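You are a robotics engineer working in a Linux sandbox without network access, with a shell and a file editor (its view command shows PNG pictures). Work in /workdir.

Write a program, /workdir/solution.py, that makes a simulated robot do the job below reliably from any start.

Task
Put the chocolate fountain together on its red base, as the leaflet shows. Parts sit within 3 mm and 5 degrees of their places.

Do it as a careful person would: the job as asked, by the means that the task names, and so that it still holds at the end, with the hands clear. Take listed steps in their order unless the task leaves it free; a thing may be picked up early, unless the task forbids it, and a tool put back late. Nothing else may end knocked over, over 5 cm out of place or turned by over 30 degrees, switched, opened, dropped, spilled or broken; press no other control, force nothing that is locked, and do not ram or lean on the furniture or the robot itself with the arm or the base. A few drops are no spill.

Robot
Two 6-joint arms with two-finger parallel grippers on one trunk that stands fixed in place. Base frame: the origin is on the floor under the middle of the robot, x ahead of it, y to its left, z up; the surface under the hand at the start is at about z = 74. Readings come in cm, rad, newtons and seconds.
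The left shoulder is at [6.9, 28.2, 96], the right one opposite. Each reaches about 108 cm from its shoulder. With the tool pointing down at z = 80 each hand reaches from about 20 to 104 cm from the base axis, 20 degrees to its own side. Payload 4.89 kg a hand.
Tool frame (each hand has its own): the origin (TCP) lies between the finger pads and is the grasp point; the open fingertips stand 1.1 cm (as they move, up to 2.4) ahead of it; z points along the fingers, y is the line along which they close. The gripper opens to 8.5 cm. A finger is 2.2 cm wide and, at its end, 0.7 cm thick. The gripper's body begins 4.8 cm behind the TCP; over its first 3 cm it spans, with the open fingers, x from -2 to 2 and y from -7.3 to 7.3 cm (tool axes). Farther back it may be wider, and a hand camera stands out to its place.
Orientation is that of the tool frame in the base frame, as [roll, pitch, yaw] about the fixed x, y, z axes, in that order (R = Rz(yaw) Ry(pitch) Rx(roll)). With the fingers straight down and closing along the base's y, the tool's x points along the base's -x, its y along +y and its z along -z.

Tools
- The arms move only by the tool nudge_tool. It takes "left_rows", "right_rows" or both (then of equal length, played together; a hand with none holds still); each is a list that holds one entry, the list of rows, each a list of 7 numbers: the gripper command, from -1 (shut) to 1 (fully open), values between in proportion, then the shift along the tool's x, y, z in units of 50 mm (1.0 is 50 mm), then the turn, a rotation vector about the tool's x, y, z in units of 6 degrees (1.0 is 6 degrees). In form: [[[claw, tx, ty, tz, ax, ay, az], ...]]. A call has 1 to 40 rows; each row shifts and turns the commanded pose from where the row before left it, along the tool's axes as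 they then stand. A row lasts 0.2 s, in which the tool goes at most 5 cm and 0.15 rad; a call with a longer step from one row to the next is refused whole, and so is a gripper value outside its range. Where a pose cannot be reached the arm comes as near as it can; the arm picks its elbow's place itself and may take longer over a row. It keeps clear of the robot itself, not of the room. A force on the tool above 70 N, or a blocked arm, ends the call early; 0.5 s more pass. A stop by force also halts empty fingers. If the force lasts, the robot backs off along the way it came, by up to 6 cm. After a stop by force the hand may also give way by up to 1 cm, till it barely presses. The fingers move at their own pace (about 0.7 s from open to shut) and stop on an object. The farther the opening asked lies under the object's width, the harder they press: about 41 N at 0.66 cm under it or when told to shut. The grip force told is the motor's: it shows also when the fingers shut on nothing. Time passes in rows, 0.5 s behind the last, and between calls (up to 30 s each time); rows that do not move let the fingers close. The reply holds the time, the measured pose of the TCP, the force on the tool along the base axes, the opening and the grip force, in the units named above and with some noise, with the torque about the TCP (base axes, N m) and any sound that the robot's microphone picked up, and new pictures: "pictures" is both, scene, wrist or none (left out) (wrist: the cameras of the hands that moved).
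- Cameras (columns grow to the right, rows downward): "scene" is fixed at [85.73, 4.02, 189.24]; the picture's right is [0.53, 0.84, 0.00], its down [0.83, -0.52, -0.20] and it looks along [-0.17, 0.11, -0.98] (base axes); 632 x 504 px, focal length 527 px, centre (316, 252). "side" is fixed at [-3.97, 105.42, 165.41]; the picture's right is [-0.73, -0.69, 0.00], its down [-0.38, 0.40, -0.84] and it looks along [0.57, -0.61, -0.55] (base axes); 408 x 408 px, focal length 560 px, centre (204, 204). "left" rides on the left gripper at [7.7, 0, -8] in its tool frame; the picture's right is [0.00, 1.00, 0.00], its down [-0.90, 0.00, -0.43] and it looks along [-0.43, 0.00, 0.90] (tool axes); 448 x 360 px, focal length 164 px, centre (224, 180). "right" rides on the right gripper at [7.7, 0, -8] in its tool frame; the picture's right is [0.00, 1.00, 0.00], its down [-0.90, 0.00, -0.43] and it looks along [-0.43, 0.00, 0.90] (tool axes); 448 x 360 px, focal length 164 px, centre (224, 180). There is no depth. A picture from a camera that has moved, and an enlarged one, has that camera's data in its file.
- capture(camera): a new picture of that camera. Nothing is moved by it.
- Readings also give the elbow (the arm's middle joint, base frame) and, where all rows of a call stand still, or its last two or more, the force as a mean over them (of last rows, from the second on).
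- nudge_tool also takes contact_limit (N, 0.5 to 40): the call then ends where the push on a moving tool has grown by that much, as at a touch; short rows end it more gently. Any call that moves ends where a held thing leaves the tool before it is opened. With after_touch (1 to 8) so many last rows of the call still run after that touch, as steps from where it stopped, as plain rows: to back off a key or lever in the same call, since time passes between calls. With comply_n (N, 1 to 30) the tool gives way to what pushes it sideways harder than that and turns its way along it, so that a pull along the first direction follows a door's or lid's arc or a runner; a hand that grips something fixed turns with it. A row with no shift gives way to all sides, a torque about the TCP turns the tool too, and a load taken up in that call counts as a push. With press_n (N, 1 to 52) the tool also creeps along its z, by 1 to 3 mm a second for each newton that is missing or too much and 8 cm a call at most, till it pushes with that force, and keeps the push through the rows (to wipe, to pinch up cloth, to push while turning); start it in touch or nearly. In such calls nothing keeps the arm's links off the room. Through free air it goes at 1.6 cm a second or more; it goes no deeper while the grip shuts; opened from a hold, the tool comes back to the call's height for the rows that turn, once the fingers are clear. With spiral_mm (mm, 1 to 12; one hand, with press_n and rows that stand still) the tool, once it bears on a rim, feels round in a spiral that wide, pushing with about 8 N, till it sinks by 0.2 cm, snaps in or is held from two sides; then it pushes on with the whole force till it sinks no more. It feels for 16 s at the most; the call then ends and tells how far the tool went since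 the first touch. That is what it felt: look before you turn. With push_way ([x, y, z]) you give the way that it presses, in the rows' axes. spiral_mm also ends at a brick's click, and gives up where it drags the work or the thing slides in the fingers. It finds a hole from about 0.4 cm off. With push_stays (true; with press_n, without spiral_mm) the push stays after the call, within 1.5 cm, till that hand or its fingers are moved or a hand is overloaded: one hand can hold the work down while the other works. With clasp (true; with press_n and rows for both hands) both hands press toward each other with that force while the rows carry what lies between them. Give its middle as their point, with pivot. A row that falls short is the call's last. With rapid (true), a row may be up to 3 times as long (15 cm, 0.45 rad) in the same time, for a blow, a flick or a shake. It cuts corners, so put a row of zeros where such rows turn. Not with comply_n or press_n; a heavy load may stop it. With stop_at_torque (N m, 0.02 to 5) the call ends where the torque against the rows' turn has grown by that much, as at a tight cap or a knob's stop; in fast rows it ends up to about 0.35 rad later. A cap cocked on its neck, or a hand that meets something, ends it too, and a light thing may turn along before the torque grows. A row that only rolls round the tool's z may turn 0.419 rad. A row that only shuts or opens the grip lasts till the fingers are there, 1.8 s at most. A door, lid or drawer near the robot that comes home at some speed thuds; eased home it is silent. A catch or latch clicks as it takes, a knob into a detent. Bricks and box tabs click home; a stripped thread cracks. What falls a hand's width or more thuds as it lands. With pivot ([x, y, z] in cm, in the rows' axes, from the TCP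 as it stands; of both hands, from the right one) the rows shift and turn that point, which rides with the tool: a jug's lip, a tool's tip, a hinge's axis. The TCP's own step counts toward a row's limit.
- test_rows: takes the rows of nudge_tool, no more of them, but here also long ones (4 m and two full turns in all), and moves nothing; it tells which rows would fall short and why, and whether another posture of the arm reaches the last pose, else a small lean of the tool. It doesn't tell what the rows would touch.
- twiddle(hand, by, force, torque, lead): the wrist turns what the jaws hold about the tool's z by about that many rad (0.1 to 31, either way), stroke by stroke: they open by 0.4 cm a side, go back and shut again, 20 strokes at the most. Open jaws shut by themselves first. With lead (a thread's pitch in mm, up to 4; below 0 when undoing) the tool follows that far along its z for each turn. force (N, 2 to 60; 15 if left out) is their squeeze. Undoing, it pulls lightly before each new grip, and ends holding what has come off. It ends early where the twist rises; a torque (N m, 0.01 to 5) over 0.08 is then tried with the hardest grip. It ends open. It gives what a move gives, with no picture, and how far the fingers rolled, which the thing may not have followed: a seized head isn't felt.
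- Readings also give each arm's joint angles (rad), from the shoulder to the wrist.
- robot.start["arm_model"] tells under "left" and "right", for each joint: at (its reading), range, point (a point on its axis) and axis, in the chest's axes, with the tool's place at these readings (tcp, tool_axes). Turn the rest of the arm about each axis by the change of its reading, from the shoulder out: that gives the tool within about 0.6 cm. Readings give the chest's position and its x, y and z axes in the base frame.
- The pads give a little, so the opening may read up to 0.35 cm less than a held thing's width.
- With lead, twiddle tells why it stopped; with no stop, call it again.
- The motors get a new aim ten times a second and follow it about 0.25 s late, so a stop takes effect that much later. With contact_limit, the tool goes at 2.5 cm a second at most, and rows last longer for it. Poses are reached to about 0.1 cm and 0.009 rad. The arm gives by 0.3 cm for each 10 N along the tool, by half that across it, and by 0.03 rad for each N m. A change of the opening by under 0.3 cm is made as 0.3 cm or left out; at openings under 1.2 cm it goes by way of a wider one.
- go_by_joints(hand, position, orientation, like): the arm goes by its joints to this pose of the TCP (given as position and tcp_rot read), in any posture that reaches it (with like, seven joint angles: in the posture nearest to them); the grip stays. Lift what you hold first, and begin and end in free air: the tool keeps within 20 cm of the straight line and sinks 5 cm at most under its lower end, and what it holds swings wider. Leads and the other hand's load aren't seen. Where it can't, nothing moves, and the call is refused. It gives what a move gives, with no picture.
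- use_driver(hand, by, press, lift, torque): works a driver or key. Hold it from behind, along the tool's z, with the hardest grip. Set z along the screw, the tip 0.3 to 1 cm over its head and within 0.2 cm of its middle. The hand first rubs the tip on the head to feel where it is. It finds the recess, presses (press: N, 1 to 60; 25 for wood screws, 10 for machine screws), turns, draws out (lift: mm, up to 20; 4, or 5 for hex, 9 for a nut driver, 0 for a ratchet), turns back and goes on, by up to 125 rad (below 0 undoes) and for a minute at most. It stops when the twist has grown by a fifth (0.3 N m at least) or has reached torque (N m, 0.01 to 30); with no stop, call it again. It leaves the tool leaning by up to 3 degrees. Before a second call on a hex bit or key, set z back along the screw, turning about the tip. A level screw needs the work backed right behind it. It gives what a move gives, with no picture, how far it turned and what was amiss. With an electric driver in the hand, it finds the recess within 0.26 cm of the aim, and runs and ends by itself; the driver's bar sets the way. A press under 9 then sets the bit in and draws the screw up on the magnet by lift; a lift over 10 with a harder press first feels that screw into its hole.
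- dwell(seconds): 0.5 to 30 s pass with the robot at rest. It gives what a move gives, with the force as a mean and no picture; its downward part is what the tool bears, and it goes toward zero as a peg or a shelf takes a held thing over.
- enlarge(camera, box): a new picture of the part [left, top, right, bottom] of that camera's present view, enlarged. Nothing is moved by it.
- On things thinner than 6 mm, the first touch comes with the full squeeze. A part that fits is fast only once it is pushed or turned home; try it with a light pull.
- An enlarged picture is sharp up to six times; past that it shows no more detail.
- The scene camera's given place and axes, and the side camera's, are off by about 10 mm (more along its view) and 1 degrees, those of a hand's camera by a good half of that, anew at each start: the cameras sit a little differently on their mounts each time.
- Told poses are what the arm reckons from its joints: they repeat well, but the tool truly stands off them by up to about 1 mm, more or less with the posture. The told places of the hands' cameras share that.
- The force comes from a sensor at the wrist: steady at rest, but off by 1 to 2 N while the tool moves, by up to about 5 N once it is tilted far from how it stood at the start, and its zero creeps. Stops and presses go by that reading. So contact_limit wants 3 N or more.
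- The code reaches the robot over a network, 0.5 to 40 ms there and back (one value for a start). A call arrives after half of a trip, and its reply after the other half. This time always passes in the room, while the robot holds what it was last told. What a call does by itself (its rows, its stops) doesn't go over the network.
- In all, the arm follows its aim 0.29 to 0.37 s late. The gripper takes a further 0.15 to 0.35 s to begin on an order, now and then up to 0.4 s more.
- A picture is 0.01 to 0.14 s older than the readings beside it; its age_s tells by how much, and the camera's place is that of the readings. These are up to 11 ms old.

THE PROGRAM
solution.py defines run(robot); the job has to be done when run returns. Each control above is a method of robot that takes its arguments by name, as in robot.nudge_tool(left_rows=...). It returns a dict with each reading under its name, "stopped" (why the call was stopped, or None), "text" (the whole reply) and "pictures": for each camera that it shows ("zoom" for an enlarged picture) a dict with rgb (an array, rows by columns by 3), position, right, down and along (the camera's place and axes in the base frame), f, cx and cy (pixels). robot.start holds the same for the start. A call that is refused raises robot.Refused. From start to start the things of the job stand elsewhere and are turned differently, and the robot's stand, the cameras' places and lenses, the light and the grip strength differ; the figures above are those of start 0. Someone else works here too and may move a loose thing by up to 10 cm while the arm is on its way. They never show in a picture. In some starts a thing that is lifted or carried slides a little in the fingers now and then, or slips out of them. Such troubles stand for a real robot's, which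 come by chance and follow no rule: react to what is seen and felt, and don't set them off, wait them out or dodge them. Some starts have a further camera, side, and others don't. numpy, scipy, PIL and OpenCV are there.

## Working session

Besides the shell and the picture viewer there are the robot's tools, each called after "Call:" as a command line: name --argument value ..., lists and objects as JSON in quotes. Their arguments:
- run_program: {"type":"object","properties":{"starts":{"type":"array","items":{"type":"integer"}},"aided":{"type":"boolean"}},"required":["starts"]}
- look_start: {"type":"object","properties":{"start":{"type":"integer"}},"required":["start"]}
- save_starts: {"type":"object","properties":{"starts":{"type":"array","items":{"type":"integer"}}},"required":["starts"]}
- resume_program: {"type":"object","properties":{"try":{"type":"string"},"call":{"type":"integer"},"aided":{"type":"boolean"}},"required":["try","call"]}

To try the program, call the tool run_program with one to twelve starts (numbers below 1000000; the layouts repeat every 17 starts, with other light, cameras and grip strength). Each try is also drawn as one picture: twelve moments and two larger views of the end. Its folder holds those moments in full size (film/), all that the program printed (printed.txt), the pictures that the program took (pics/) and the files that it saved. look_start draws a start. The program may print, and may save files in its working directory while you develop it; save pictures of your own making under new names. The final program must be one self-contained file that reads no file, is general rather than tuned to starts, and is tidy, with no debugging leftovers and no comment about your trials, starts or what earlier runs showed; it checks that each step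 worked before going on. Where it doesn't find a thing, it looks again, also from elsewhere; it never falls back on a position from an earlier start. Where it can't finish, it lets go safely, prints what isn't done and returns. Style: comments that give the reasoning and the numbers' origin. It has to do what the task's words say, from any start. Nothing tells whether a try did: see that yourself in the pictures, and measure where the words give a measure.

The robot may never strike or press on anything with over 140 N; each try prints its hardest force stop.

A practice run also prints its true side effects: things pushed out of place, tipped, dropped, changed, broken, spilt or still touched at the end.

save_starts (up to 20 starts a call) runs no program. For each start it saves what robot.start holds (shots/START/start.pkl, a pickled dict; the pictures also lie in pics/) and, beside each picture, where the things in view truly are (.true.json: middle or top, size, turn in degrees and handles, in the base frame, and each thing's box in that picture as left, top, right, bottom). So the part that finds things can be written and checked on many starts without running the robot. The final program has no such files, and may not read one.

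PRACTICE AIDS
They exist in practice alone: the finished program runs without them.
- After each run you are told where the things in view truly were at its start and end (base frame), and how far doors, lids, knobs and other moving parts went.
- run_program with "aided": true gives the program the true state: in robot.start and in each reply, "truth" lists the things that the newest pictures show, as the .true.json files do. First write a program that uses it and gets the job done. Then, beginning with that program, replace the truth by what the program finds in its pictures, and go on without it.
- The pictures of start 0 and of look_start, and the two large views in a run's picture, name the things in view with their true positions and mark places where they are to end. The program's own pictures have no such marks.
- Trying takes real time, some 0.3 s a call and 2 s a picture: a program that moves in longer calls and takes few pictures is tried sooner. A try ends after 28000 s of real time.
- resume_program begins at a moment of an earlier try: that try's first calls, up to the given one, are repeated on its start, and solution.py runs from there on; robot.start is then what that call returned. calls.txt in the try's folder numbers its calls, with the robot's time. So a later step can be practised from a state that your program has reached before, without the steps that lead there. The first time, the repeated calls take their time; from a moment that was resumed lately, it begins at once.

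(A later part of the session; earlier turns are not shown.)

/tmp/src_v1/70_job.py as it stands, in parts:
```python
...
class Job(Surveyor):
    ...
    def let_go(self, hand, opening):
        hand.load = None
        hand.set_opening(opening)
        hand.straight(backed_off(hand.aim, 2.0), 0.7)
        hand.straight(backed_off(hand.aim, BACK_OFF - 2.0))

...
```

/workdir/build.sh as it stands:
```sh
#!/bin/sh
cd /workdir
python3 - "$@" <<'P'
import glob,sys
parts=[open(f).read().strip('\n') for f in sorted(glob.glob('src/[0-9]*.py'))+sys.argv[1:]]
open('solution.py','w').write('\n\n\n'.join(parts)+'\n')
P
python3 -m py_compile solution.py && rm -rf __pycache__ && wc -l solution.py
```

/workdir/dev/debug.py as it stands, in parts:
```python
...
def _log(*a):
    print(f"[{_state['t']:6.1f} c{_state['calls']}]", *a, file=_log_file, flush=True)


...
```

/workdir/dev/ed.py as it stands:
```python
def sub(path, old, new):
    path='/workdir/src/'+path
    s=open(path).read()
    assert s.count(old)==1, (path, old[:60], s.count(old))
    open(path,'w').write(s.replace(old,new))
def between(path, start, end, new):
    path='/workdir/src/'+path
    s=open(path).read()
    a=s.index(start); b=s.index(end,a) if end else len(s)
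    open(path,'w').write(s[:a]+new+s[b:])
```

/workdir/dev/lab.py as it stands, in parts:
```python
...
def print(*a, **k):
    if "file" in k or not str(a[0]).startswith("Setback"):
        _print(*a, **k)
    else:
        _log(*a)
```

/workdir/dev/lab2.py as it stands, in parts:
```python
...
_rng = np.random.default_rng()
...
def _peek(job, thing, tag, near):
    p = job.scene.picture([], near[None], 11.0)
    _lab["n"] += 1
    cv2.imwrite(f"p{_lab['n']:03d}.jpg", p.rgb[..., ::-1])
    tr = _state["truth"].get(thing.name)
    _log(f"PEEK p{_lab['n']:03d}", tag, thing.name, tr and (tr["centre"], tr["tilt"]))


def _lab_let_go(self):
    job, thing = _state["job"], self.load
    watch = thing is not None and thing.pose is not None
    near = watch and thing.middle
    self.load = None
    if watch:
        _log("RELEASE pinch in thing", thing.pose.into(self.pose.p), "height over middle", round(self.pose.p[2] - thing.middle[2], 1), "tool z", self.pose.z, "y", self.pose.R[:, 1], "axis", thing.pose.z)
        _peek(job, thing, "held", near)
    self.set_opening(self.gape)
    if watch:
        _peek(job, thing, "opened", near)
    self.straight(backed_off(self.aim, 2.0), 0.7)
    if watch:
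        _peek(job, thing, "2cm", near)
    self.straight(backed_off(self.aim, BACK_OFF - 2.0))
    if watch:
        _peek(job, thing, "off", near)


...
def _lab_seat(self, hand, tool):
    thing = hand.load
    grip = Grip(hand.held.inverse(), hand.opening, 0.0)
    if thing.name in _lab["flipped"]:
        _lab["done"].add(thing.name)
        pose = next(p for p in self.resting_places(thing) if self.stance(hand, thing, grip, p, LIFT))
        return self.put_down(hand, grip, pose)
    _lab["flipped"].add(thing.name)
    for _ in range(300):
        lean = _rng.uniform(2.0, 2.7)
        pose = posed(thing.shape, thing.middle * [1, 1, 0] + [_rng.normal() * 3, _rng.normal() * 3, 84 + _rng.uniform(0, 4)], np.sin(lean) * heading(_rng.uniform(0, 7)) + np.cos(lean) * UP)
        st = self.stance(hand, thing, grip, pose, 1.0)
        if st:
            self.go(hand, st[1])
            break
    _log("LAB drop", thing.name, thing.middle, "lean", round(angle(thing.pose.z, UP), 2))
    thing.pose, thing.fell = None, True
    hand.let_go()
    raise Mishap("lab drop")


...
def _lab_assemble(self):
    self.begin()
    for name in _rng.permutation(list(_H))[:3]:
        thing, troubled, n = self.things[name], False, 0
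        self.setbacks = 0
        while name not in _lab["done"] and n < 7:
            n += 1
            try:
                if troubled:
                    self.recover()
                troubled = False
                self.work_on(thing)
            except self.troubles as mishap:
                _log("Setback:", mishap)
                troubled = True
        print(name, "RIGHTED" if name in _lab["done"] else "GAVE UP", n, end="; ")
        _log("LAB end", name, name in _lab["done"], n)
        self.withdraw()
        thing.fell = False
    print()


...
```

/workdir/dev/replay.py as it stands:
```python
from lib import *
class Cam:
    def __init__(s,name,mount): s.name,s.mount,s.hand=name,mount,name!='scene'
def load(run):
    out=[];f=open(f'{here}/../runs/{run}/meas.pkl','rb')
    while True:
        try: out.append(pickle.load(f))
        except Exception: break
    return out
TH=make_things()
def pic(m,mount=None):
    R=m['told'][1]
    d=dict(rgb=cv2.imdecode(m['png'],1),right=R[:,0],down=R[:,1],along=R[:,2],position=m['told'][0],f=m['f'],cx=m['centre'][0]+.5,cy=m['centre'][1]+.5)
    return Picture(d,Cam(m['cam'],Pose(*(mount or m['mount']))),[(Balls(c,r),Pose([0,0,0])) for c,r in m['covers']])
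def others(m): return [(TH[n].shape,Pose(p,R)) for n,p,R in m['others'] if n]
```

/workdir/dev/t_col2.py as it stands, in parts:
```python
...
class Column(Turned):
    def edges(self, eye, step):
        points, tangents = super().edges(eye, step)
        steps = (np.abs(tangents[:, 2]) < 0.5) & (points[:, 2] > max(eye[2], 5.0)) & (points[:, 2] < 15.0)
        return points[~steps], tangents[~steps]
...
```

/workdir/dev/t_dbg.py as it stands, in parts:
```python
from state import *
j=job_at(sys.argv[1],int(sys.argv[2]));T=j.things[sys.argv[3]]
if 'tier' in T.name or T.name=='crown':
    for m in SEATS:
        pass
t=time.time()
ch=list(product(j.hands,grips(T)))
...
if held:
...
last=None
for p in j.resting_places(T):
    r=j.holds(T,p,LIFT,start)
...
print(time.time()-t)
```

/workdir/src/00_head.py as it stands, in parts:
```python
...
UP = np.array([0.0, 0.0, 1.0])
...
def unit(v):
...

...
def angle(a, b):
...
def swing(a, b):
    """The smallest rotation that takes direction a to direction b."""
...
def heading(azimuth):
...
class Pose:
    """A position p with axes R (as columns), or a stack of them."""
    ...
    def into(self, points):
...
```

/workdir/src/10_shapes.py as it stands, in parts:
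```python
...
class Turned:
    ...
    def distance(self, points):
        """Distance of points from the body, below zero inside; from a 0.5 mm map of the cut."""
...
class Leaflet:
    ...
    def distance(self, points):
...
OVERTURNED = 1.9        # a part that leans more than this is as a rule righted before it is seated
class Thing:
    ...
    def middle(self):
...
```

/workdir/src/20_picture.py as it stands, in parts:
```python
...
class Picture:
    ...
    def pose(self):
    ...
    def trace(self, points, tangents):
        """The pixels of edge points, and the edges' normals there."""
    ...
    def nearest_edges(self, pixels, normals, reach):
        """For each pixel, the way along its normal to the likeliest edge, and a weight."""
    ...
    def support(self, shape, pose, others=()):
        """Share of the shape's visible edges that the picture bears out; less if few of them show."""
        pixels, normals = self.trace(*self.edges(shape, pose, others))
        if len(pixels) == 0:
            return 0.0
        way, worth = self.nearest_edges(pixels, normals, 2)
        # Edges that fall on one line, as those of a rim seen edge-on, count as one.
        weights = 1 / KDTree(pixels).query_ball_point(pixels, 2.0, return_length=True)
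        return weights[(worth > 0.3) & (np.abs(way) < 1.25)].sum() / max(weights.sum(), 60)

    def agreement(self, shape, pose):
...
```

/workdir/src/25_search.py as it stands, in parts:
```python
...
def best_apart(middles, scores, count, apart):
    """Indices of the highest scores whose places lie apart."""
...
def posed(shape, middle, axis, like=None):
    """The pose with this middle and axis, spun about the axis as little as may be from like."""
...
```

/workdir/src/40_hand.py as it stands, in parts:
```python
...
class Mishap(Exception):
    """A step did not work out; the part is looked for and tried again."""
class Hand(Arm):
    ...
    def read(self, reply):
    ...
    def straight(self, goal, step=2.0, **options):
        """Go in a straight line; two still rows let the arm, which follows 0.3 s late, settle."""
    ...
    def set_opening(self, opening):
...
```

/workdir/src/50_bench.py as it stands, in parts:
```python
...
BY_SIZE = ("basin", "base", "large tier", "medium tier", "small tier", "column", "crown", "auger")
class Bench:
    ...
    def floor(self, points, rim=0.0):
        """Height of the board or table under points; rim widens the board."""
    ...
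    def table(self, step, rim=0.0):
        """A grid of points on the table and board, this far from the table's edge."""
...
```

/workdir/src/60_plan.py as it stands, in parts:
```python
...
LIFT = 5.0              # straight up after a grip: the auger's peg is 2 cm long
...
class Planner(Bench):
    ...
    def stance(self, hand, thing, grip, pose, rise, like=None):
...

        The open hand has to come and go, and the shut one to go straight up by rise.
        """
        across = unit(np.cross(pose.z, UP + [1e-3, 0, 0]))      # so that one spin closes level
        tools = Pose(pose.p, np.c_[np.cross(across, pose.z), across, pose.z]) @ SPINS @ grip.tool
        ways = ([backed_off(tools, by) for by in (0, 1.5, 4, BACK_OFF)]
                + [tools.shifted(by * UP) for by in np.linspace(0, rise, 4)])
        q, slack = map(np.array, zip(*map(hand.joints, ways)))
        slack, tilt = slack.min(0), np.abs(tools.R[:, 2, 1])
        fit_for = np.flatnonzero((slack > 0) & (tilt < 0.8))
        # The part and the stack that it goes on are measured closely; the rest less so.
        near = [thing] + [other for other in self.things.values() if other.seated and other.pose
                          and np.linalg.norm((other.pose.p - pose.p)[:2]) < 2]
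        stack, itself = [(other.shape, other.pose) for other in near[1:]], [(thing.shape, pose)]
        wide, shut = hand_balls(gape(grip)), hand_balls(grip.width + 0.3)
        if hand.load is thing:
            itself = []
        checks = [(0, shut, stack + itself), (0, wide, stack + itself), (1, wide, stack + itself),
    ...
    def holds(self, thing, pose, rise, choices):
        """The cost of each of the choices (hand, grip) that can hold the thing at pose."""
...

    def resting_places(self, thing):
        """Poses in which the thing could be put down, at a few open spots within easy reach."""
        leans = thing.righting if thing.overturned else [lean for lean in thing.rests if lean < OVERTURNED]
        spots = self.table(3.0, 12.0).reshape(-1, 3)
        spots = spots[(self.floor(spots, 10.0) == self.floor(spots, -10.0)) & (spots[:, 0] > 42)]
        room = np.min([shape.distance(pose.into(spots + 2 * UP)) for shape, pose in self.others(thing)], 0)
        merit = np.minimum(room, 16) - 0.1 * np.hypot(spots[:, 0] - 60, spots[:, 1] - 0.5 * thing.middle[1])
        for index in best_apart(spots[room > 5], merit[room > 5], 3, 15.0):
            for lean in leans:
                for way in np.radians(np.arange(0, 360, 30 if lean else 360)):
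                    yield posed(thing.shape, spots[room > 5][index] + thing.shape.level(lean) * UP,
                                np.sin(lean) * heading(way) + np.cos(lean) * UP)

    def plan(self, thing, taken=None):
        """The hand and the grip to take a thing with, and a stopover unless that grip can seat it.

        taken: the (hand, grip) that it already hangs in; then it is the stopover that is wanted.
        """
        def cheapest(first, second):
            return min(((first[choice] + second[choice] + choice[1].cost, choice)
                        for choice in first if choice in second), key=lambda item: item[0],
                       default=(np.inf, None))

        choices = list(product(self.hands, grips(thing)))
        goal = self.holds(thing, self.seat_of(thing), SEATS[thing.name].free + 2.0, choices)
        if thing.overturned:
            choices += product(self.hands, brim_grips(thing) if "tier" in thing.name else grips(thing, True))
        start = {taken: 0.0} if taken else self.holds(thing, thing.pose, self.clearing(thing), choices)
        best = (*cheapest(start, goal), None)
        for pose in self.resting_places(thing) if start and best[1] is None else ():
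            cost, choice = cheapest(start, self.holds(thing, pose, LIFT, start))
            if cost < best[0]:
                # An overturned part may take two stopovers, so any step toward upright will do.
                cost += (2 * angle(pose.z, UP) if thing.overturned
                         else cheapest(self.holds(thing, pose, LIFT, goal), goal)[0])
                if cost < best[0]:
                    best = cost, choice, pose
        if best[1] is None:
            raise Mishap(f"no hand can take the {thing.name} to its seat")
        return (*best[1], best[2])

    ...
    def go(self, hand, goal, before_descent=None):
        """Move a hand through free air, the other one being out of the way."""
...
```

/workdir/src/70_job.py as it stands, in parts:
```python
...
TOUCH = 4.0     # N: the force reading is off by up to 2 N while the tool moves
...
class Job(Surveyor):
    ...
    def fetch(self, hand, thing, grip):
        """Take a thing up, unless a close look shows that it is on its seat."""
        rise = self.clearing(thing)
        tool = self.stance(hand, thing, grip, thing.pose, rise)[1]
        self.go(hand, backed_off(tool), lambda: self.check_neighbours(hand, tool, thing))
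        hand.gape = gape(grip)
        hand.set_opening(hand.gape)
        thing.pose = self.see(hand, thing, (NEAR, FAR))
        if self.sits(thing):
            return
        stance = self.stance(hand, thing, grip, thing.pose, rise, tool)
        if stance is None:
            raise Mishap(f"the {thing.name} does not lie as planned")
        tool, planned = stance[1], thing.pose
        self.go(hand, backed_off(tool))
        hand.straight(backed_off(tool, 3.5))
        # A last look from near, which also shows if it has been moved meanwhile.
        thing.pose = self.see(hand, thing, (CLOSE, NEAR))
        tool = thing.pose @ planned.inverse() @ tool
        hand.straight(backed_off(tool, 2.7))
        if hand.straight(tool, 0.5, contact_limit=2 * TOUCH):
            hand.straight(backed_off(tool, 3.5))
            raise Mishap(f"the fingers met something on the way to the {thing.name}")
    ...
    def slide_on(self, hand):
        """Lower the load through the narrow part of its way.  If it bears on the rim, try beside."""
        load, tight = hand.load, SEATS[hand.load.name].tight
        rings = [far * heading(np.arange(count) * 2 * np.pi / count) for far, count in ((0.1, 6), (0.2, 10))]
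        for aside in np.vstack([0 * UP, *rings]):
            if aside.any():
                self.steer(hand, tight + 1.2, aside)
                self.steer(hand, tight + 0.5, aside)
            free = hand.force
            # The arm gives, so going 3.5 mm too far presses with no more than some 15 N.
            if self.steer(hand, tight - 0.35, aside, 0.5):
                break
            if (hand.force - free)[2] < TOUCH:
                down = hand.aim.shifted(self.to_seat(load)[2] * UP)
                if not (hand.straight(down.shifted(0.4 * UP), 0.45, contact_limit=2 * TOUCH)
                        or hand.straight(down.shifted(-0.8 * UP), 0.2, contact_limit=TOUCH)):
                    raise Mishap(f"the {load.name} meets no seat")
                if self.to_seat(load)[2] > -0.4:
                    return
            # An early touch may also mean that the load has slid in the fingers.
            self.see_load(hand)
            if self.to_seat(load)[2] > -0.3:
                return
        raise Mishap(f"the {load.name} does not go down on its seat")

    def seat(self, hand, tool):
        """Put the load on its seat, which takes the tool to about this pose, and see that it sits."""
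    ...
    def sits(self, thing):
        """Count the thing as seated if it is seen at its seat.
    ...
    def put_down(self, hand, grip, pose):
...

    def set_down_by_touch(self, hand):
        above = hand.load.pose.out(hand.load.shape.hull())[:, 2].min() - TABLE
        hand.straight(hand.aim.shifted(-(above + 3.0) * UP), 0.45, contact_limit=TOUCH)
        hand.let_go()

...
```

View /workdir/pics/a.png

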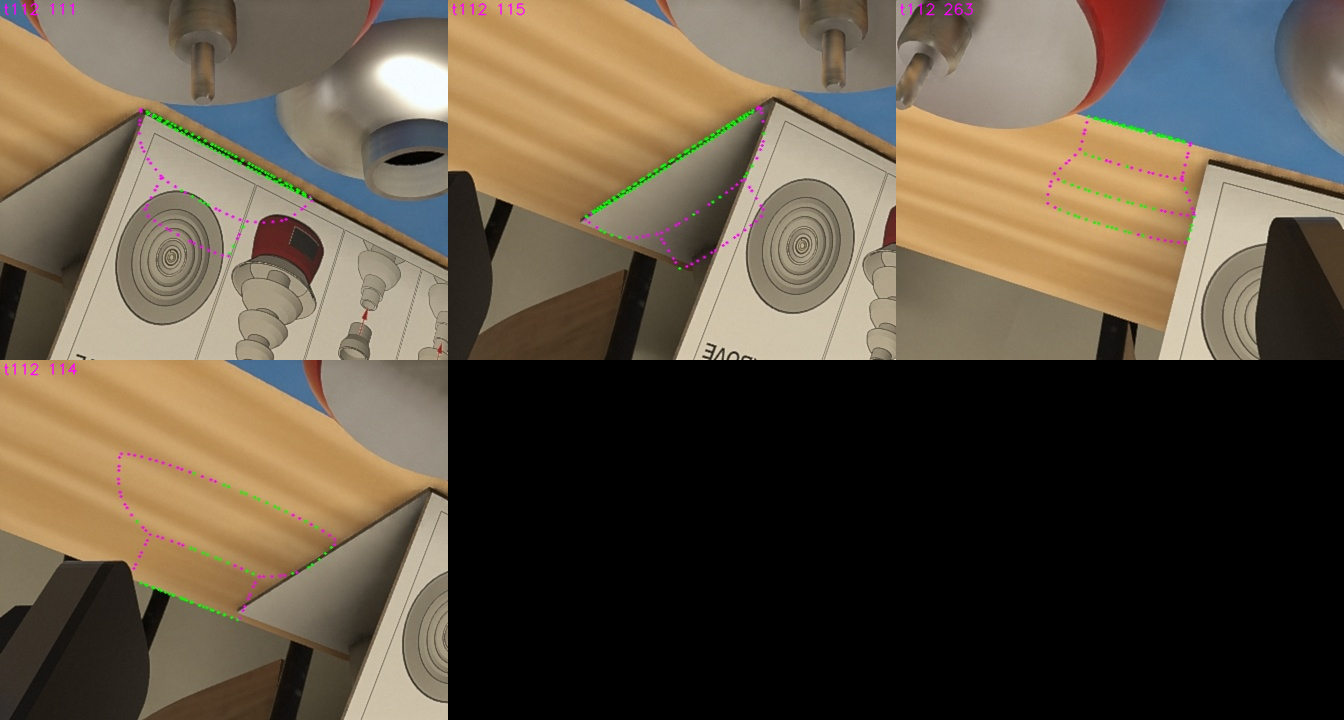

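```bash
cd /workdir/dev; cat > t_dir.py <<'E'
from replay import *
from multiprocessing import Pool
def one(run):
    out=[]
    for k,m in enumerate(load(run)):
        if m['support']<0.43 or m['name']=='other': continue
        p=pic(m);sh=TH[m['name']].shape;pose=Pose(*m['pose'])
        pixels,normals=p.trace(*p.edges(sh,pose,others(m)))
        if not len(pixels): continue
        way,worth=p.nearest_edges(pixels,normals,2)
        w=1/KDTree(pixels).query_ball_point(pixels,2.0,return_length=True)
        met=w*((worth>.3)&(np.abs(way)<1.25));s=met.sum()/max(w.sum(),60)
        weak=np.linalg.eigvals(np.linalg.solve((normals.T*w)@normals+1e-6*np.eye(2),(normals.T*met)@normals)).real.min()
        err=np.linalg.norm((pose.out(sh.middle)-m['truth']['centre'])[:2]) if m['truth'] else -1
        out.append((run,k+1,m['name'],m['cam'],s,weak,err))
    return out
runs=[os.path.basename(r) for a in sys.argv[1:] for r in sorted(glob.glob(f'../runs/{a}*'))]
R=sum(Pool(os.cpu_count()).map(one,runs),[])
pickle.dump(R,open('/tmp/dir.pkl','wb'))
good=[r for r in R if r[6]<1 and r[4]>.43];bad=[r for r in R if r[6]>=1.5 and r[4]>.43]
print(len(good),len(bad))
for n in BY_SIZE:
    g=[r for r in good if r[2]==n];print(n,len(g),np.percentile([r[5]/r[4] for r in g],[0,1,5,25,50]).round(2))
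print('low',[(r[0][-3:],r[1],r[2],r[3][0],round(r[4],2),round(r[5],2)) for r in sorted(good,key=lambda r:r[5]/r[4])[:14]])
print('bad',[(r[0][-3:],r[1],r[2],r[3][0],round(r[4],2),round(r[5],2)) for r in sorted(bad,key=lambda r:-r[4])[:30]])
E
nproc; time python3 t_dir.py 012 013 | sed 's/np.float64//g'
```

```text
2
2533 73
basin 457 [0.81 0.9  0.92 0.96 0.97]
base 304 [0.85 0.85 0.91 0.94 0.97]
large tier 462 [0.81 0.84 0.93 0.97 0.98]
medium tier 298 [0.53 0.85 0.91 0.96 0.98]
small tier 269 [0.   0.81 0.86 0.96 0.98]
column 340 [0.69 0.75 0.85 0.94 0.97]
crown 248 [0.87 0.91 0.95 0.97 0.98]
auger 155 [0.83 0.86 0.88 0.92 0.95]
low [('103', 123, 'small tier', 'l', (0.49), (0.0)), ('112', 274, 'medium tier', 's', (0.5), (0.26)), ('104', 64, 'column', 'r', (0.73), (0.51)), ('100', 70, 'column', 'r', (0.76), (0.54)), ('108', 91, 'column', 's', (0.49), (0.36)), ('100', 65, 'column', 'r', (0.51), (0.38)), ('100', 67, 'column', 'r', (0.66), (0.51)), ('100', 66, 'column', 'r', (0.54), (0.42)), ('111', 120, 'small tier', 's', (0.54), (0.43)), ('103', 45, 'small tier', 's', (0.64), (0.51)), ('102', 31, 'basin', 'r', (0.59), (0.48)), ('112', 216, 'medium tier', 'r', (0.75), (0.61)), ('114', 239, 'large tier', 's', (0.47), (0.38)), ('116', 272, 'large tier', 's', (0.48), (0.39))]
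bad [('115', 6, 'large tier', 's', (0.99), (0.98)), ('115', 3, 'large tier', 's', (0.99), (0.98)), ('117', 3, 'large tier', 's', (0.99), (0.98)), ('117', 6, 'large tier', 's', (0.99), (0.98)), ('114', 6, 'large tier', 's', (0.98), (0.97)), ('114', 3, 'large tier', 's', (0.98), (0.97)), ('116', 3, 'large tier', 's', (0.98), (0.97)), ('116', 6, 'large tier', 's', (0.97), (0.97)), ('115', 1, 'basin', 's', (0.91), (0.89)), ('115', 4, 'basin', 's', (0.91), (0.87)), ('115', 5, 'base', 's', (0.9), (0.87)), ('114', 1, 'basin', 's', (0.9), (0.86)), ('117', 5, 'base', 's', (0.9), (0.88)), ('114', 4, 'basin', 's', (0.9), (0.85)), ('115', 2, 'base', 's', (0.89), (0.87)), ('116', 2, 'base', 's', (0.89), (0.87)), ('116', 1, 'basin', 's', (0.88), (0.86)), ('116', 5, 'base', 's', (0.88), (0.86)), ('116', 4, 'basin', 's', (0.88), (0.85)), ('114', 2, 'base', 's', (0.86), (0.82)), ('114', 5, 'base', 's', (0.86), (0.83)), ('117', 2, 'base', 's', (0.86), (0.86)), ('117', 1, 'basin', 's', (0.85), (0.84)), ('117', 4, 'basin', 's', (0.85), (0.82)), ('117', 60, 'large tier', 's', (0.81), (0.81)), ('117', 61, 'large tier', 's', (0.81), (0.8)), ('116', 77, 'medium tier', 's', (0.76), (0.74)), ('116', 147, 'medium tier', 's', (0.7), (0.69)), ('112', 170, 'medium tier', 's', (0.68), (0.6)), ('112', 215, 'medium tier', 'r', (0.65), (0.55))]
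real	0m53.049s
user	1m34.134s
sys	0m9.725s
```

```bash
cd /workdir/dev; python3 - <<'E' | sed 's/np.float64//g'
import pickle
R=pickle.load(open('/tmp/dir.pkl','rb'))
bad=[r for r in R if r[6]>=3 and r[4]>.43]
print([(r[0][-3:],r[1],r[2][:3],r[3][0],round(r[4],2),round(r[5],2)) for r in sorted(bad,key=lambda r:-r[4])])
E
```

```text
[('114', 6, 'lar', 's', (0.98), (0.97)), ('114', 3, 'lar', 's', (0.98), (0.97)), ('114', 1, 'bas', 's', (0.9), (0.86)), ('114', 4, 'bas', 's', (0.9), (0.85)), ('114', 2, 'bas', 's', (0.86), (0.82)), ('114', 5, 'bas', 's', (0.86), (0.83)), ('112', 115, 'sma', 'r', (0.64), (0.11)), ('112', 111, 'sma', 'r', (0.6), (0.25)), ('113', 58, 'sma', 's', (0.59), (0.56)), ('112', 263, 'cro', 'r', (0.57), (0.2)), ('112', 309, 'cro', 'l', (0.56), (0.34)), ('117', 79, 'lar', 'r', (0.56), (0.03)), ('112', 307, 'cro', 'l', (0.54), (0.46)), ('112', 488, 'cro', 'l', (0.53), (0.44)), ('117', 136, 'cro', 's', (0.51), (0.0)), ('112', 88, 'sma', 'l', (0.51), (0.2)), ('112', 346, 'cro', 'r', (0.5), (0.26)), ('112', 206, 'med', 'l', (0.5), (0.4)), ('116', 191, 'lar', 's', (0.5), (0.0)), ('112', 490, 'cro', 'l', (0.5), (0.13)), ('112', 351, 'cro', 'r', (0.49), (0.28)), ('112', 114, 'sma', 'r', (0.49), (0.17)), ('112', 308, 'cro', 'l', (0.48), (0.05)), ('112', 90, 'sma', 'l', (0.48), (0.0)), ('112', 306, 'cro', 'l', (0.48), (0.22)), ('112', 350, 'cro', 'r', (0.47), (0.19)), ('112', 85, 'sma', 'l', (0.47), (0.23)), ('112', 116, 'sma', 'r', (0.46), (0.18)), ('112', 478, 'cro', 'r', (0.46), (0.01)), ('112', 89, 'sma', 'l', (0.46), (0.11)), ('117', 99, 'lar', 'l', (0.46), (0.06)), ('112', 348, 'cro', 'r', (0.45), (0.07)), ('112', 416, 'cro', 'l', (0.45), (0.01)), ('112', 261, 'cro', 'r', (0.45), (0.0)), ('112', 507, 'cro', 'l', (0.45), (0.06)), ('112', 304, 'cro', 'l', (0.45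), (0.17)), ('117', 81, 'lar', 'r', (0.45), (0.04)), ('112', 418, 'cro', 'l', (0.45), (0.0)), ('112', 87, 'sma', 'l', (0.45), (0.07)), ('112', 218, 'med', 'r', (0.45), (0.44)), ('112', 486, 'cro', 'l', (0.44), (0.07)), ('112', 347, 'cro', 'r', (0.44), (0.07)), ('112', 413, 'cro', 'l', (0.44), (0.15)), ('112', 428, 'cro', 'r', (0.43), (0.0))]
```

```bash
cd /workdir/dev; python3 - <<'E'
from ed import *
sub('20_picture.py','''        return weights[(worth > 0.3) & (np.abs(way) < 1.25)].sum() / max(weights.sum(), 60)
''','''        met = weights * (worth > 0.3) * (np.abs(way) < 1.25)
        # Any straight line can meet such a rim, so the share in the worst direction counts, too.
        shares = np.linalg.solve((normals.T * weights) @ normals + 1e-6 * np.eye(2), (normals.T * met) @ normals)
        return min(met.sum() / max(weights.sum(), 60), 1.4 * np.linalg.eigvals(shares).real.min())
''')
between('60_plan.py','    def resting_places','    def plan(','''    def resting_places(self, thing):
        """Poses in which the thing could be put down: a list for each open spot, the handiest first."""
        shape = thing.shape
        leans = thing.righting if thing.overturned else [lean for lean in thing.rests if lean < OVERTURNED]
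        axes = [np.sin(lean) * heading(way) + np.cos(lean) * UP
                for lean in leans for way in np.radians(np.arange(0, 360, 30 if lean else 360))]
        spots = self.table(2.0, 12.0).reshape(-1, 3)
        room = np.min([other.distance(pose.into(spots + 2 * UP)) for other, pose in self.others(thing)], 0)
        # Clear of the board's edge, of the other things, and of the robot's trunk.
        level = self.floor(spots, shape.reach + 1.5) == self.floor(spots, -shape.reach - 1.5)
        free = level & (room > shape.radius + 2.0) & (spots[:, 0] > 38)
        spots, room = spots[free], room[free]
        merit = np.minimum(room, 16) - 0.1 * np.hypot(spots[:, 0] - 60, spots[:, 1] - 0.5 * thing.middle[1])
        for spot in spots[best_apart(spots, merit, 8, 12.0)]:
            yield [posed(shape, spot + shape.level(angle(axis, UP)) * UP, axis) for axis in axes]

''')
between('60_plan.py','        for pose in self.resting_places(thing) if start','        if best[1] is None:','''        for count, poses in enumerate(self.resting_places(thing) if start and best[1] is None else ()):
            for pose in poses if count < 3 or best[1] is None else ():
                cost, choice = cheapest(start, self.holds(thing, pose, LIFT, start))
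                if cost < best[0]:
                    # An overturned part may take two stopovers, so any step toward upright will do.
                    cost += (2 * angle(pose.z, UP) if thing.overturned
                             else cheapest(self.holds(thing, pose, LIFT, goal), goal)[0])
                    if cost < best[0]:
                        best = cost, choice, pose
''')
sub('70_job.py','''        if self.sits(thing):
            return
        stance = self.stance(hand, thing, grip, thing.pose, rise, tool)
        if stance is None:
            raise Mishap(f"the {thing.name} does not lie as planned")
''','''        stance = self.stance(hand, thing, grip, thing.pose, rise, tool)
        if self.sits(thing) or stance is None:
            self.setbacks = 0
            return
''')
sub('70_job.py','''        """Take a thing up, unless a close look shows that it is on its seat."""''','''        """Take a thing up, unless a close look shows that it is on its seat or wants another grip."""''')
sub('70_job.py','''contact_limit=TOUCH)
        hand.let_go()
        if min(abs''','''contact_limit=TOUCH)
        if grip.width < 1:
            self.leave_brim(hand)
        hand.let_go()
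        if min(abs''')
sub('70_job.py','''    def set_down_by_touch''','''    def leave_brim(self, hand):
        """Opened, the lower finger still bears a pinched brim: slope it by 45 degrees and draw it out low."""
        place = hand.aim.p + 5.0 * unit((hand.aim.p - hand.load.middle) * [1, 1, 0])
        place[2] = self.floor(place, 3.0) + 4.5
        sloped = swing(hand.aim.z, unit(unit(hand.aim.z * [1, 1, 0]) - UP)) @ hand.aim.R
        hand.load = None
        hand.set_opening(hand.gape)
        hand.straight(Pose(place, sloped), 0.7, contact_limit=3 * TOUCH)

    def set_down_by_touch''')
E
sed -i 's/^for p in j.resting_places(T):/for p in sum(j.resting_places(T),[]):/' t_dbg.py
sed -i 's/^print(len(start),.*/print(len(start))/' t_dbg.py
python3 t_dbg.py 013_start112 107 "small tier" | sed 's/np.float64//g' | head -12; python3 t_dbg.py 013_start112 294 "medium tier"| sed 's/np.float64//g' | head -18; (python3 t_plan.py 2 3 5 & python3 t_plan.py 11 14 15; wait)
```

```text
44

 (((44.0), (18.0)), 0.6) 0 0 0 0 0 0 0 0 0 0 0 0 
 (((44.0), (18.0)), 0.8) 0 0 0 0 0 0 0 0 0 0 0 0 
 (((44.0), (18.0)), 1.0) 1 1 9 9 10 6 2 5 7 8 4 4 
 (((42.0), (30.0)), 0.6) 0 0 0 0 0 0 0 0 0 0 0 0 
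 (((42.0), (30.0)), 0.8) 0 0 0 0 0 0 0 0 0 0 0 0 
 (((42.0), (30.0)), 1.0) 1 1 4 8 9 4 5 5 8 8 4 3 
 (((44.0), (4.0)), 0.6) 0 0 0 0 0 0 0 0 0 0 0 0 
 (((44.0), (4.0)), 0.8) 0 0 0 0 0 0 0 0 0 0 0 0 
 (((44.0), (4.0)), 1.0) 2 3 10 10 4 7 4 3 8 5 11 3 
 (((40.0), (42.0)), 0.6) 0 0 0 0 0 0 0 0 0 0 0 0 
held [ 3.29  4.9  -0.94] [[-0.83 -0.47 -0.31]
 [ 0.56 -0.66 -0.5 ]
 [ 0.03 -0.59  0.81]]
1

 (((42.0), (22.0)), 0.6) 0 0 0 0 0 0 0 0 0 0 0 0 
 (((42.0), (22.0)), 0.8) 0 0 0 0 0 0 0 0 0 0 0 0 
 (((42.0), (22.0)), 1.0) 0 0 0 0 0 0 0 0 0 0 0 0 
 (((42.0), (8.0)), 0.6) 0 0 0 0 0 0 0 0 0 0 0 0 
 (((42.0), (8.0)), 0.8) 0 0 0 0 0 0 0 0 0 0 0 0 
 (((42.0), (8.0)), 1.0) 0 0 0 0 0 0 0 0 0 0 0 0 
 (((38.0), (34.0)), 0.6) 0 0 0 0 0 0 0 0 0 0 0 0 
 (((38.0), (34.0)), 0.8) 0 0 0 0 0 0 0 0 0 0 0 0 
 (((38.0), (34.0)), 1.0) 0 0 0 0 0 0 0 0 0 0 0 0 
 (((40.0), (46.0)), 0.6) 0 0 0 0 0 0 0 0 0 0 0 0 
 (((40.0), (46.0)), 0.8) 0 0 0 0 0 0 0 0 0 0 0 0 
 (((40.0), (46.0)), 1.0) 0 0 0 0 0 0 0 0 0 0 0 0 
 (((40.0), (-4.0)), 0.6) 0 0 0 0 0 0 0 0 0 0 0 0 
2   82>86>110>110 |col r50/2.1 0.2 0.3 85>87>116>107>107    151s cpu 22
11   82>86>92>82 |col r-110/2.1 0.4 0.2 via [41. -4. 76.][ 0.9 -0.5 -0.1] 82>86>110>110 |col l-50/2.1 0.1 0.2 85>87>116>107>107    173s cpu 39
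3   82>86>110>110 |col r-60/2.1 0.4 0.6 85>87>115>107>107    154s cpu 22
14   82>86>110>110 |col r-50/2.1 0.3 0.5 85>87>116>107>107    155s cpu 23
5   82>86>86>83 |col r-100/2.1 0.2 0.1 via [ 70. -13.  77.][ 0.9 -0.5 -0.1] 83>86>110>110 |col r-60/2.1 0.1 0.4 85>87>116>107>107    164s cpu 40
15   82>92>117>92>82 |col r-100/2.1 0.2 0.1 via [38. 10. 76.][ 0.5  0.9 -0.1] 82>86>110>110 |col l50/2.1 0.3 0.2 85>87>116>107>107    179s cpu 39
```

```bash
cd /workdir/dev; python3 - <<'E'
from ed import *
sub('60_plan.py','(spots[:, 0] > 38)','(spots[:, 0] > 42)')
sub('60_plan.py','merit = np.minimum(room, 16) - 0.1 * np.hypot(spots[:, 0] - 60,','merit = np.minimum(room, 16) - 0.25 * np.hypot(spots[:, 0] - 62,')
sub('60_plan.py','''        slack, tilt = slack.min(0), np.abs(tools.R[:, 2, 1])
''','''        # The fingers should close about level, lest the thing lie on one of them; on a brim they cannot.
        slack, tilt = slack.min(0), np.abs(tools.R[:, 2, 1]) * (grip.width > 1)
''')
E
python3 t_dbg.py 013_start112 107 "small tier" | sed 's/np.float64//g' | head -8; python3 t_dbg.py 013_start112 294 "medium tier"| sed 's/np.float64//g' | head -12; (python3 t_plan.py 2 3 5 & python3 t_plan.py 11 14 15; wait); (python3 t_upset.py 1 & python3 t_upset.py 2; wait)
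```

```text
44

 (((44.0), (18.0)), 0.6) 0 0 0 0 0 0 0 0 0 0 0 0 
 (((44.0), (18.0)), 0.8) 0 0 0 0 0 0 0 0 0 0 0 0 
 (((44.0), (18.0)), 1.0) 1 1 13 15 10 6 2 5 7 14 4 4 
 (((44.0), (4.0)), 0.6) 0 0 0 0 0 0 0 0 0 0 0 0 
 (((44.0), (4.0)), 0.8) 0 0 0 0 0 0 0 0 0 0 0 0 
 (((44.0), (4.0)), 1.0) 2 3 16 14 4 7 4 3 8 5 15 3 
held [ 3.29  4.9  -0.94] [[-0.83 -0.47 -0.31]
 [ 0.56 -0.66 -0.5 ]
 [ 0.03 -0.59  0.81]]
1

 (((42.0), (22.0)), 0.6) 0 0 0 0 0 0 0 0 0 0 0 0 
 (((42.0), (22.0)), 0.8) 0 0 0 0 0 0 0 0 0 0 0 0 
 (((42.0), (22.0)), 1.0) 0 0 1 1 1 0 1 1 1 1 1 0 
 (((42.0), (8.0)), 0.6) 0 0 0 0 0 0 0 0 0 0 0 0 
 (((42.0), (8.0)), 0.8) 0 0 0 0 0 0 0 0 0 0 0 0 
 (((42.0), (8.0)), 1.0) 0 1 1 1 0 0 0 1 1 1 0 0 
 (((42.0), (48.0)), 0.6) 0 0 0 0 0 0 0 0 0 0 0 0 
2   82>86>110>110 |col r50/2.1 0.2 0.3 85>87>116>107>107    151s cpu 22
11   82>86>83>83 |col r-110/2.1 0.4 0.1 via [63. -6. 77.][ 1.  -0.  -0.1] 83>86>115>110>110 |col r-60/2.1 0.2 0.5 85>87>116>107>107    168s cpu 31
3   82>86>110>110 |col r-60/2.1 0.4 0.6 85>87>115>107>107    154s cpu 22
14   82>86>110>110 |col r-50/2.1 0.3 0.5 85>87>116>107>107    155s cpu 23
5   82>86>86>83 |col r-100/2.1 0.2 0.1 via [ 66. -11.  77.][ 0.9 -0.5 -0.1] 83>86>110>110 |col r-50/2.1 0.2 0.4 85>87>116>107>107    165s cpu 33
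15   82>86>86>83 |col r-100/2.1 0.2 0.1 via [64. -9. 77.][ 0.9  0.5 -0.1] 83>86>115>110>110 |col r-60/2.1 0.2 0.4 85>87>116>107>107    168s cpu 33
14 crown 3.1 at [75. 34.] base+23 |l w5.4 el 30>43 c 0.4 0.4 lean 1.3 |l w5.4 el 67>40 c 0.7 0.2 seated cpu 10
4 crown 1.3 at [80. 32.] base+24 |l w5.4 el 71>30 c 1.1 0.3 seated cpu 2
8 crown 3.1 at [70. 15.] base+19 |l w5.4 el 30>43 c 0.5 0.3 lean 1.3 |l w5.4 el 67>40 c 0.5 0.2 seated cpu 14
8 crown 1.3 at [63. 23.] base+26 |l w5.4 el 67>40 c 0.2 0.3 seated cpu 2
3 large tier 3.1 at [73. 36.] base+21 |l w0.6 el 49>-3 c 0.1 0.4 lean 0.8 |l w5.2 el 40>40 c 0.3 0.1 seated cpu 21
16 large tier 3.1 at [82. 24.] base+15 FAIL the left arm has no clear way cpu 20
8 medium tier 3.1 at [57. 28.] base+32 |l w0.6 el 53>0 c 0.1 0.3 lean 1.0 |l w4.6 el 40>40 c 0.1 0.2 seated cpu 18
2 medium tier 3.1 at [61. 31.] base+28 |l w0.6 el 53>0 c 0.1 0.3 lean 1.0 |l w4.6 el 40>40 c 0.1 0.1 seated cpu 19
1 small tier 3.1 at [59. 29.] base+17 |l w0.6 el 57>0 c 0.1 0.6 lean 1.0 |l w4.0 el 50>50 c 0.3 0.1 seated cpu 18
13 small tier 3.1 at [70. 17.] base+14 |l w0.6 el 57>0 c 0.1 0.5 lean 1.0 |l w4.0 el 50>50 c 0.2 0.1 seated cpu 17
4 medium tier 2.3 at [68. 26.] base+17 |l w4.6 el 51>0 c 0.5 0.9 seated cpu 2
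14 small tier 2.1 at [58. 23.] base+17 |l w4.0 el 49>10 c 0.4 0.5 seated cpu 2
14 auger 1.6 at [ 49. -14.] base+32 |l w2.1 el 60>30 c 0.2 0.2 seated cpu 4
11 medium tier 2.3 at [56. 33.] base+26 |l w0.6 el 66>4 c 0.1 0.2 lean 1.0 |l w4.6 el 40>40 c 0.2 0.1 seated cpu 16
8 column 1.6 at [ 65. -29.] base+26 |r w4.2 el 46>40 c 0.3 0.3 seated cpu 3
1 small tier 2.1 at [57. 34.] base+23 |l w4.0 el 59>0 c 0.8 0.5 seated cpu 2
12 auger 1.6 at [ 63. -18.] base+29 |r w2.1 el 60>30 c 0.1 0.2 seated cpu 4
15 column 1.6 at [ 85. -16.] base+32 |r w4.2 el 46>40 c 0.3 0.5 seated cpu 3/workdir/dev/../src/40_hand.py:89: UserWarning: Gimbal lock detected. Setting third angle to zero since it is not possible to uniquely determine all angles.
  stopped = self.follow([tools[k] for k in range(count)] + [tools[-1]] * 2)
/workdir/dev/../src/40_hand.py:73: UserWarning: Gimbal lock detected. Setting third angle to zero since it is not possible to uniquely determine all angles.
  return self.follow([self.aim.toward(goal, (k + 1) / count) for k in range(count)] + [goal] * 2,
/workdir/dev/../src/40_hand.py:95: UserWarning: Gimbal lock detected. Setting third angle to zero since it is not possible to uniquely determine all angles.
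  self.follow([self.aim])
/workdir/dev/../src/40_hand.py:89: UserWarning: Gimbal lock detected. Setting third angle to zero since it is not possible to uniquely determine all angles.
  stopped = self.follow([tools[k] for k in range(count)] + [tools[-1]] * 2)
/workdir/dev/../src/40_hand.py:73: UserWarning: Gimbal lock detected. Setting third angle to zero since it is not possible to uniquely determine all angles.
  return self.follow([self.aim.toward(goal, (k + 1) / count) for k in range(count)] + [goal] * 2,
/workdir/dev/../src/40_hand.py:95: UserWarning: Gimbal lock detected. Setting third angle to zero since it is not possible to uniquely determine all angles.
  self.follow([self.aim])
```

```bash
cd /workdir/dev; python3 - <<'E'
s=open('lab2.py').read()
s=s.replace('''        pose = next(p for p in self.resting_places(thing) if self.stance(hand, thing, grip, p, LIFT))
        return self.put_down(hand, grip, pose)''','''        pose = next((p for ps in self.resting_places(thing) for p in ps if self.stance(hand, thing, grip, p, LIFT)), None)
        return self.put_down(hand, grip, pose) if pose else self.set_down_by_touch(hand)''')
a=s.index('    for _ in range(300):');b=s.index('    _log("LAB drop"')
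s=s[:a]+'''    for lean in np.linspace(3.0, 2.0, 600):
        pose = posed(thing.shape, thing.middle * [1, 1, 0] + [_rng.normal() * 3, _rng.normal() * 3, 82 + _rng.uniform(0, 5)], np.sin(lean) * heading(_rng.uniform(0, 7)) + np.cos(lean) * UP)
        st = self.stance(hand, thing, grip, pose, 1.0)
        if st:
            self.go(hand, st[1])
            break
'''+s[b:]
s=s.replace('''    for name in _rng.permutation(list(_H))[:3]:''','''    for name in ["crown", *_rng.permutation(list(_H)[:3])[:2]]:''')
s=s.replace('''        _peek(job, thing, "held", near)
''','').replace('''    if watch:
        _peek(job, thing, "2cm", near)
''','')
s+='''

_leave_brim = Job.leave_brim


def _lab_leave(self, hand):
    thing = hand.load
    _peek(self, thing, "held", thing.middle)
    _leave_brim(self, hand)
    _peek(self, thing, "drawn", thing.middle)


Job.leave_brim = _lab_leave
'''
open('lab2.py','w').write(s)
E
cd ..; ./build.sh dev/debug.py dev/lab2.py
```

```text
2150 solution.py
```

Call:
run_program --starts '[118,119,120,121,122]' --aided true

```text
start 118: the program ran to its end; ended at 525 s after 345 calls; force stops 0; side effects: none; picture: runs/014_start118/film.png
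truly, at the start (base frame, cm): fountain base middle [76.5, 10.0, 80.5], turned -90.0 degrees; fountain basin middle [78.5, -11.5, 76.6], turned -90.0 degrees; spiral auger middle [69.0, -25.0, 83.4], turned -90.0 degrees; fountain column middle [86.1, -25.8, 83.8], turned -7.0 degrees; large fountain tier middle [82.4, 25.9, 77.2], turned -90.0 degrees; medium fountain tier middle [70.5, 43.5, 77.0], turned -90.0 degrees; small fountain tier middle [57.7, 24.8, 76.4], turned 110.0 degrees; fountain crown middle [81.1, 47.8, 76.7], turned 162.0 degrees; blue fountain board middle [76.5, 10.0, 75.8], turned -90.0 degrees
truly, at the end (base frame, cm): fountain base middle [76.5, 10.0, 80.5], turned -90.0 degrees; fountain basin middle [78.5, -11.5, 76.6], turned -90.0 degrees; spiral auger middle [69.0, -25.0, 83.4], turned -90.0 degrees; fountain column middle [86.1, -25.8, 83.8], turned -7.0 degrees; large fountain tier middle [74.2, 34.0, 77.2], turned -96.0 degrees; medium fountain tier middle [48.9, 42.3, 76.0], turned 34.0 degrees; small fountain tier middle [57.7, 24.8, 76.4], turned 110.0 degrees; fountain crown middle [54.3, 6.0, 75.7], turned 102.0 degrees
crown RIGHTED 2; medium tier RIGHTED 2; large tier RIGHTED 4; 
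The fountain is put together.

start 119: the program ran to its end; ended at 772 s after 597 calls; force stops 0; side effects: none; picture: runs/014_start119/film.png
truly, at the start (base frame, cm): fountain base middle [71.5, 10.0, 80.5], turned -90.0 degrees; fountain basin middle [73.5, -11.5, 76.6], turned -90.0 degrees; spiral auger middle [64.0, -25.0, 83.4], turned -90.0 degrees; fountain column middle [79.5, -28.5, 83.8], turned 165.0 degrees; large fountain tier middle [77.0, 30.0, 77.2], turned -90.0 degrees; medium fountain tier middle [65.5, 43.5, 77.0], turned -90.0 degrees; small fountain tier middle [56.0, 26.4, 76.8], turned -171.0 degrees; fountain crown middle [78.5, 51.7, 76.7], turned -131.0 degrees; blue fountain board middle [71.5, 10.0, 75.8], turned -90.0 degrees
truly, at the end (base frame, cm): fountain base middle [71.5, 10.0, 80.5], turned -90.0 degrees; fountain basin middle [73.5, -11.5, 76.6], turned -90.0 degrees; spiral auger middle [64.0, -25.0, 83.4], turned -90.0 degrees; fountain column middle [79.5, -28.5, 83.8], turned 165.0 degrees; large fountain tier middle [47.4, 8.7, 76.2], turned 94.0 degrees; medium fountain tier middle [71.4, 32.0, 77.0], turned 22.0 degrees; small fountain tier middle [56.0, 26.4, 76.8], turned -171.0 degrees; fountain crown middle [86.8, 47.4, 77.3], turned -47.0 degrees
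crown GAVE UP 7; large tier RIGHTED 3; medium tier RIGHTED 3; 
The fountain is put together.

start 120: the program ran to its end; ended at 591 s after 460 calls; force stops 0; side effects: none; picture: runs/014_start120/film.png
truly, at the start (base frame, cm): fountain base middle [64.6, 12.7, 80.5], turned 87.0 degrees; fountain basin middle [61.1, -8.5, 76.6], turned 180.0 degrees; spiral auger middle [56.8, -25.1, 83.4], turned -91.0 degrees; fountain column middle [77.0, -11.9, 83.8], turned -155.0 degrees; large fountain tier middle [70.8, 29.6, 77.2], turned -91.0 degrees; medium fountain tier middle [60.7, 48.2, 77.0], turned -117.0 degrees; small fountain tier middle [48.7, 30.7, 76.6], turned 110.0 degrees; fountain crown middle [76.3, 53.0, 76.3], turned 78.0 degrees; blue fountain board middle [64.9, 9.7, 75.8], turned -91.0 degrees
truly, at the end (base frame, cm): fountain base middle [64.6, 12.7, 80.5], turned 87.0 degrees; fountain basin middle [61.1, -8.5, 76.6], turned 180.0 degrees; spiral auger middle [56.8, -25.1, 83.4], turned -91.0 degrees; fountain column middle [77.0, -11.9, 83.8], turned -155.0 degrees; large fountain tier middle [70.8, 29.6, 77.2], turned -91.0 degrees; medium fountain tier middle [59.2, 44.5, 77.0], turned -58.0 degrees; small fountain tier middle [43.0, 20.4, 75.9], turned 131.0 degrees; fountain crown middle [81.7, 52.0, 76.5], turned -168.0 degrees
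crown GAVE UP 7; small tier RIGHTED 2; medium tier RIGHTED 3; 
The fountain is put together.

start 121: the program ran to its end; ended at 572 s after 428 calls; force stops 0; side effects: none; picture: runs/014_start121/film.png
truly, at the start (base frame, cm): fountain base middle [68.5, 3.3, 80.5], turned -178.0 degrees; fountain basin middle [63.5, -16.5, 76.6], turned -90.0 degrees; spiral auger middle [54.0, -30.0, 83.4], turned -90.0 degrees; fountain column middle [59.6, -51.1, 76.3], turned 5.0 degrees; large fountain tier middle [65.6, 22.8, 77.2], turned -175.0 degrees; medium fountain tier middle [55.5, 45.7, 77.0], turned -118.0 degrees; small fountain tier middle [49.9, 25.8, 76.8], turned 89.0 degrees; fountain crown middle [72.7, 45.9, 76.7], turned 62.0 degrees; fountain leaflet middle [89.4, 36.1, 87.3], turned -90.0 degrees; blue fountain board middle [61.5, 5.0, 75.8], turned -90.0 degrees
truly, at the end (base frame, cm): fountain base middle [68.5, 3.3, 80.5], turned -178.0 degrees; fountain basin middle [63.5, -16.5, 76.6], turned -90.0 degrees; spiral auger middle [54.0, -30.0, 83.4], turned -90.0 degrees; fountain column middle [59.6, -51.1, 76.3], turned 5.0 degrees; large fountain tier middle [65.6, 22.8, 77.2], turned -175.0 degrees; medium fountain tier middle [53.9, 38.2, 77.0], turned 86.0 degrees; small fountain tier middle [87.0, -9.0, 75.9], turned -170.0 degrees; fountain crown middle [51.4, 10.9, 76.7], turned -39.0 degrees
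crown RIGHTED 2; small tier RIGHTED 3; medium tier RIGHTED 2; 
The fountain is put together.

start 122: the program ran to its end; ended at 444 s after 306 calls; force stops 0; side effects: none; picture: runs/014_start122/film.png
truly, at the start (base frame, cm): fountain base middle [66.6, 16.4, 80.5], turned 38.0 degrees; fountain basin middle [68.0, -6.2, 76.6], turned -91.0 degrees; spiral auger middle [58.3, -19.6, 83.4], turned -91.0 degrees; fountain column middle [88.7, -39.0, 76.3], turned 23.0 degrees; large fountain tier middle [71.9, 35.3, 77.2], turned -91.0 degrees; medium fountain tier middle [60.6, 48.9, 77.0], turned -91.0 degrees; small fountain tier middle [59.0, 37.1, 76.8], turned -176.0 degrees; fountain crown middle [77.8, 59.7, 75.7], turned -48.0 degrees; blue fountain board middle [66.2, 15.3, 75.8], turned -91.0 degrees
truly, at the end (base frame, cm): fountain base middle [66.6, 16.4, 80.5], turned 38.0 degrees; fountain basin middle [68.0, -6.2, 76.6], turned -91.0 degrees; spiral auger middle [58.3, -19.6, 83.4], turned -91.0 degrees; fountain column middle [88.7, -39.0, 76.3], turned 23.0 degrees; large fountain tier middle [71.9, 35.3, 77.2], turned -91.0 degrees; medium fountain tier middle [42.4, 41.6, 76.0], turned -138.0 degrees; small fountain tier middle [43.1, 6.1, 75.9], turned -34.0 degrees; fountain crown middle [44.2, 23.6, 75.7], turned -84.0 degrees
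crown RIGHTED 2; small tier RIGHTED 2; medium tier RIGHTED 3; 
The fountain is put together.
```

```bash
cd /workdir; python3 dev/story.py 014
```

```text
== 014_start118
 [l40/5.4]
 DROP c86 crown [l60/5.4] <stopped in row 10 (left hand): the force o>>0>0 => end crown True 2 [l40/4.6]
 DROP c147 medium tier [l-70/4.6] <stopped in row 10 (left hand): the force o>>0>0 => end medium tier True 2 [l40/5.2]
 DROP c225 large tier [l-139/0.6 via 0.7] <stopped in row 6 (left hand): the held thi> !c259 large tier slipped out of finger! [l-139/0.6 via 0.7] [l172/0.6 via 0.7] <stopped in row 9 (left hand): the force on> p005:45>0 [l40/5.2] <stopped in row 9 (left hand): the force on>>0>0 => end large tier True 4
== 014_start119
 [l40/5.4]
 DROP c88 crown !c109 no can take crown to its seat! LOOK !c185 crown is not to be seen! LOOK !c235 no can take crown to its seat! LOOK !c284 no can take crown to its seat! LOOK !c355 crown is not to be seen! LOOK !c408 no can take crown to its seat! => end crown False 7 [l40/5.2]
 DROP c423 large tier [l-139/0.6 via 0.7] [l143/0.6 via 0.7] p001:44>0 [l40/5.2] <stopped in row 11 (left hand): the force o>>0>0 => end large tier True 3 [l40/4.6]
 DROP c530 medium tier [l90/4.6] !c563 left does not see medium tier! <stopped in row 10 (left hand): the force o>>0>0 => end medium tier True 3
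== 014_start120
 [l40/5.4]
 DROP c91 crown !c114 no can take crown to its seat! LOOK [l100/5.4] !c147 left does not see crown! LOOK !c217 no can take crown to its seat! LOOK [l40/5.4] !c260 no can take crown to its seat! !c271 no can take crown to its seat! => end crown False 7 [l40/4.0]
 DROP c283 small tier [l90/4.0] <stopped in row 10 (left hand): the force o>>0>0 => end small tier True 2 [l40/4.6]
 DROP c365 medium tier [l-143/0.6 via 0.7] [l144/0.6 via 0.7] <stopped in row 9 (left hand): the force on> p003:46>0 [l40/4.6] <stopped in row 10 (left hand): the force o>>0>0 => end medium tier True 3
== 014_start121
 [l40/5.4]
 DROP c91 crown [l-20/5.4] <stopped in row 10 (left hand): the force o>>0>0 => end crown True 2 [l40/4.0]
 DROP c156 small tier [l40/4.0] <stopped in row 8 (left hand): the held thi> !c194 small tier slipped out of finger! [l40/4.0] <stopped in row 4 (left hand): the held thi> !c275 small tier slipped out of finger! => end small tier True 3 [l40/4.6]
 DROP c289 medium tier [l90/4.6] <stopped in row 11 (left hand): the force o>>0>0 => end medium tier True 2
== 014_start122
 [l40/5.4]
 DROP c83 crown [l40/5.4] <stopped in row 9 (left hand): the force on>>0>0 => end crown True 2 [l40/4.0]
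 DROP c144 small tier [l80/4.0] <stopped in row 9 (left hand): the force on>>0>0 => end small tier True 2 [l40/4.6]
 DROP c218 medium tier [l-143/0.6 via 0.5] [l-143/0.5 via 0.5] <stopped in row 10 (left hand): the force o> p005:56>0 [l40/4.6] <stopped in row 9 (left hand): the force on>>0>0 => end medium tier True 3
```

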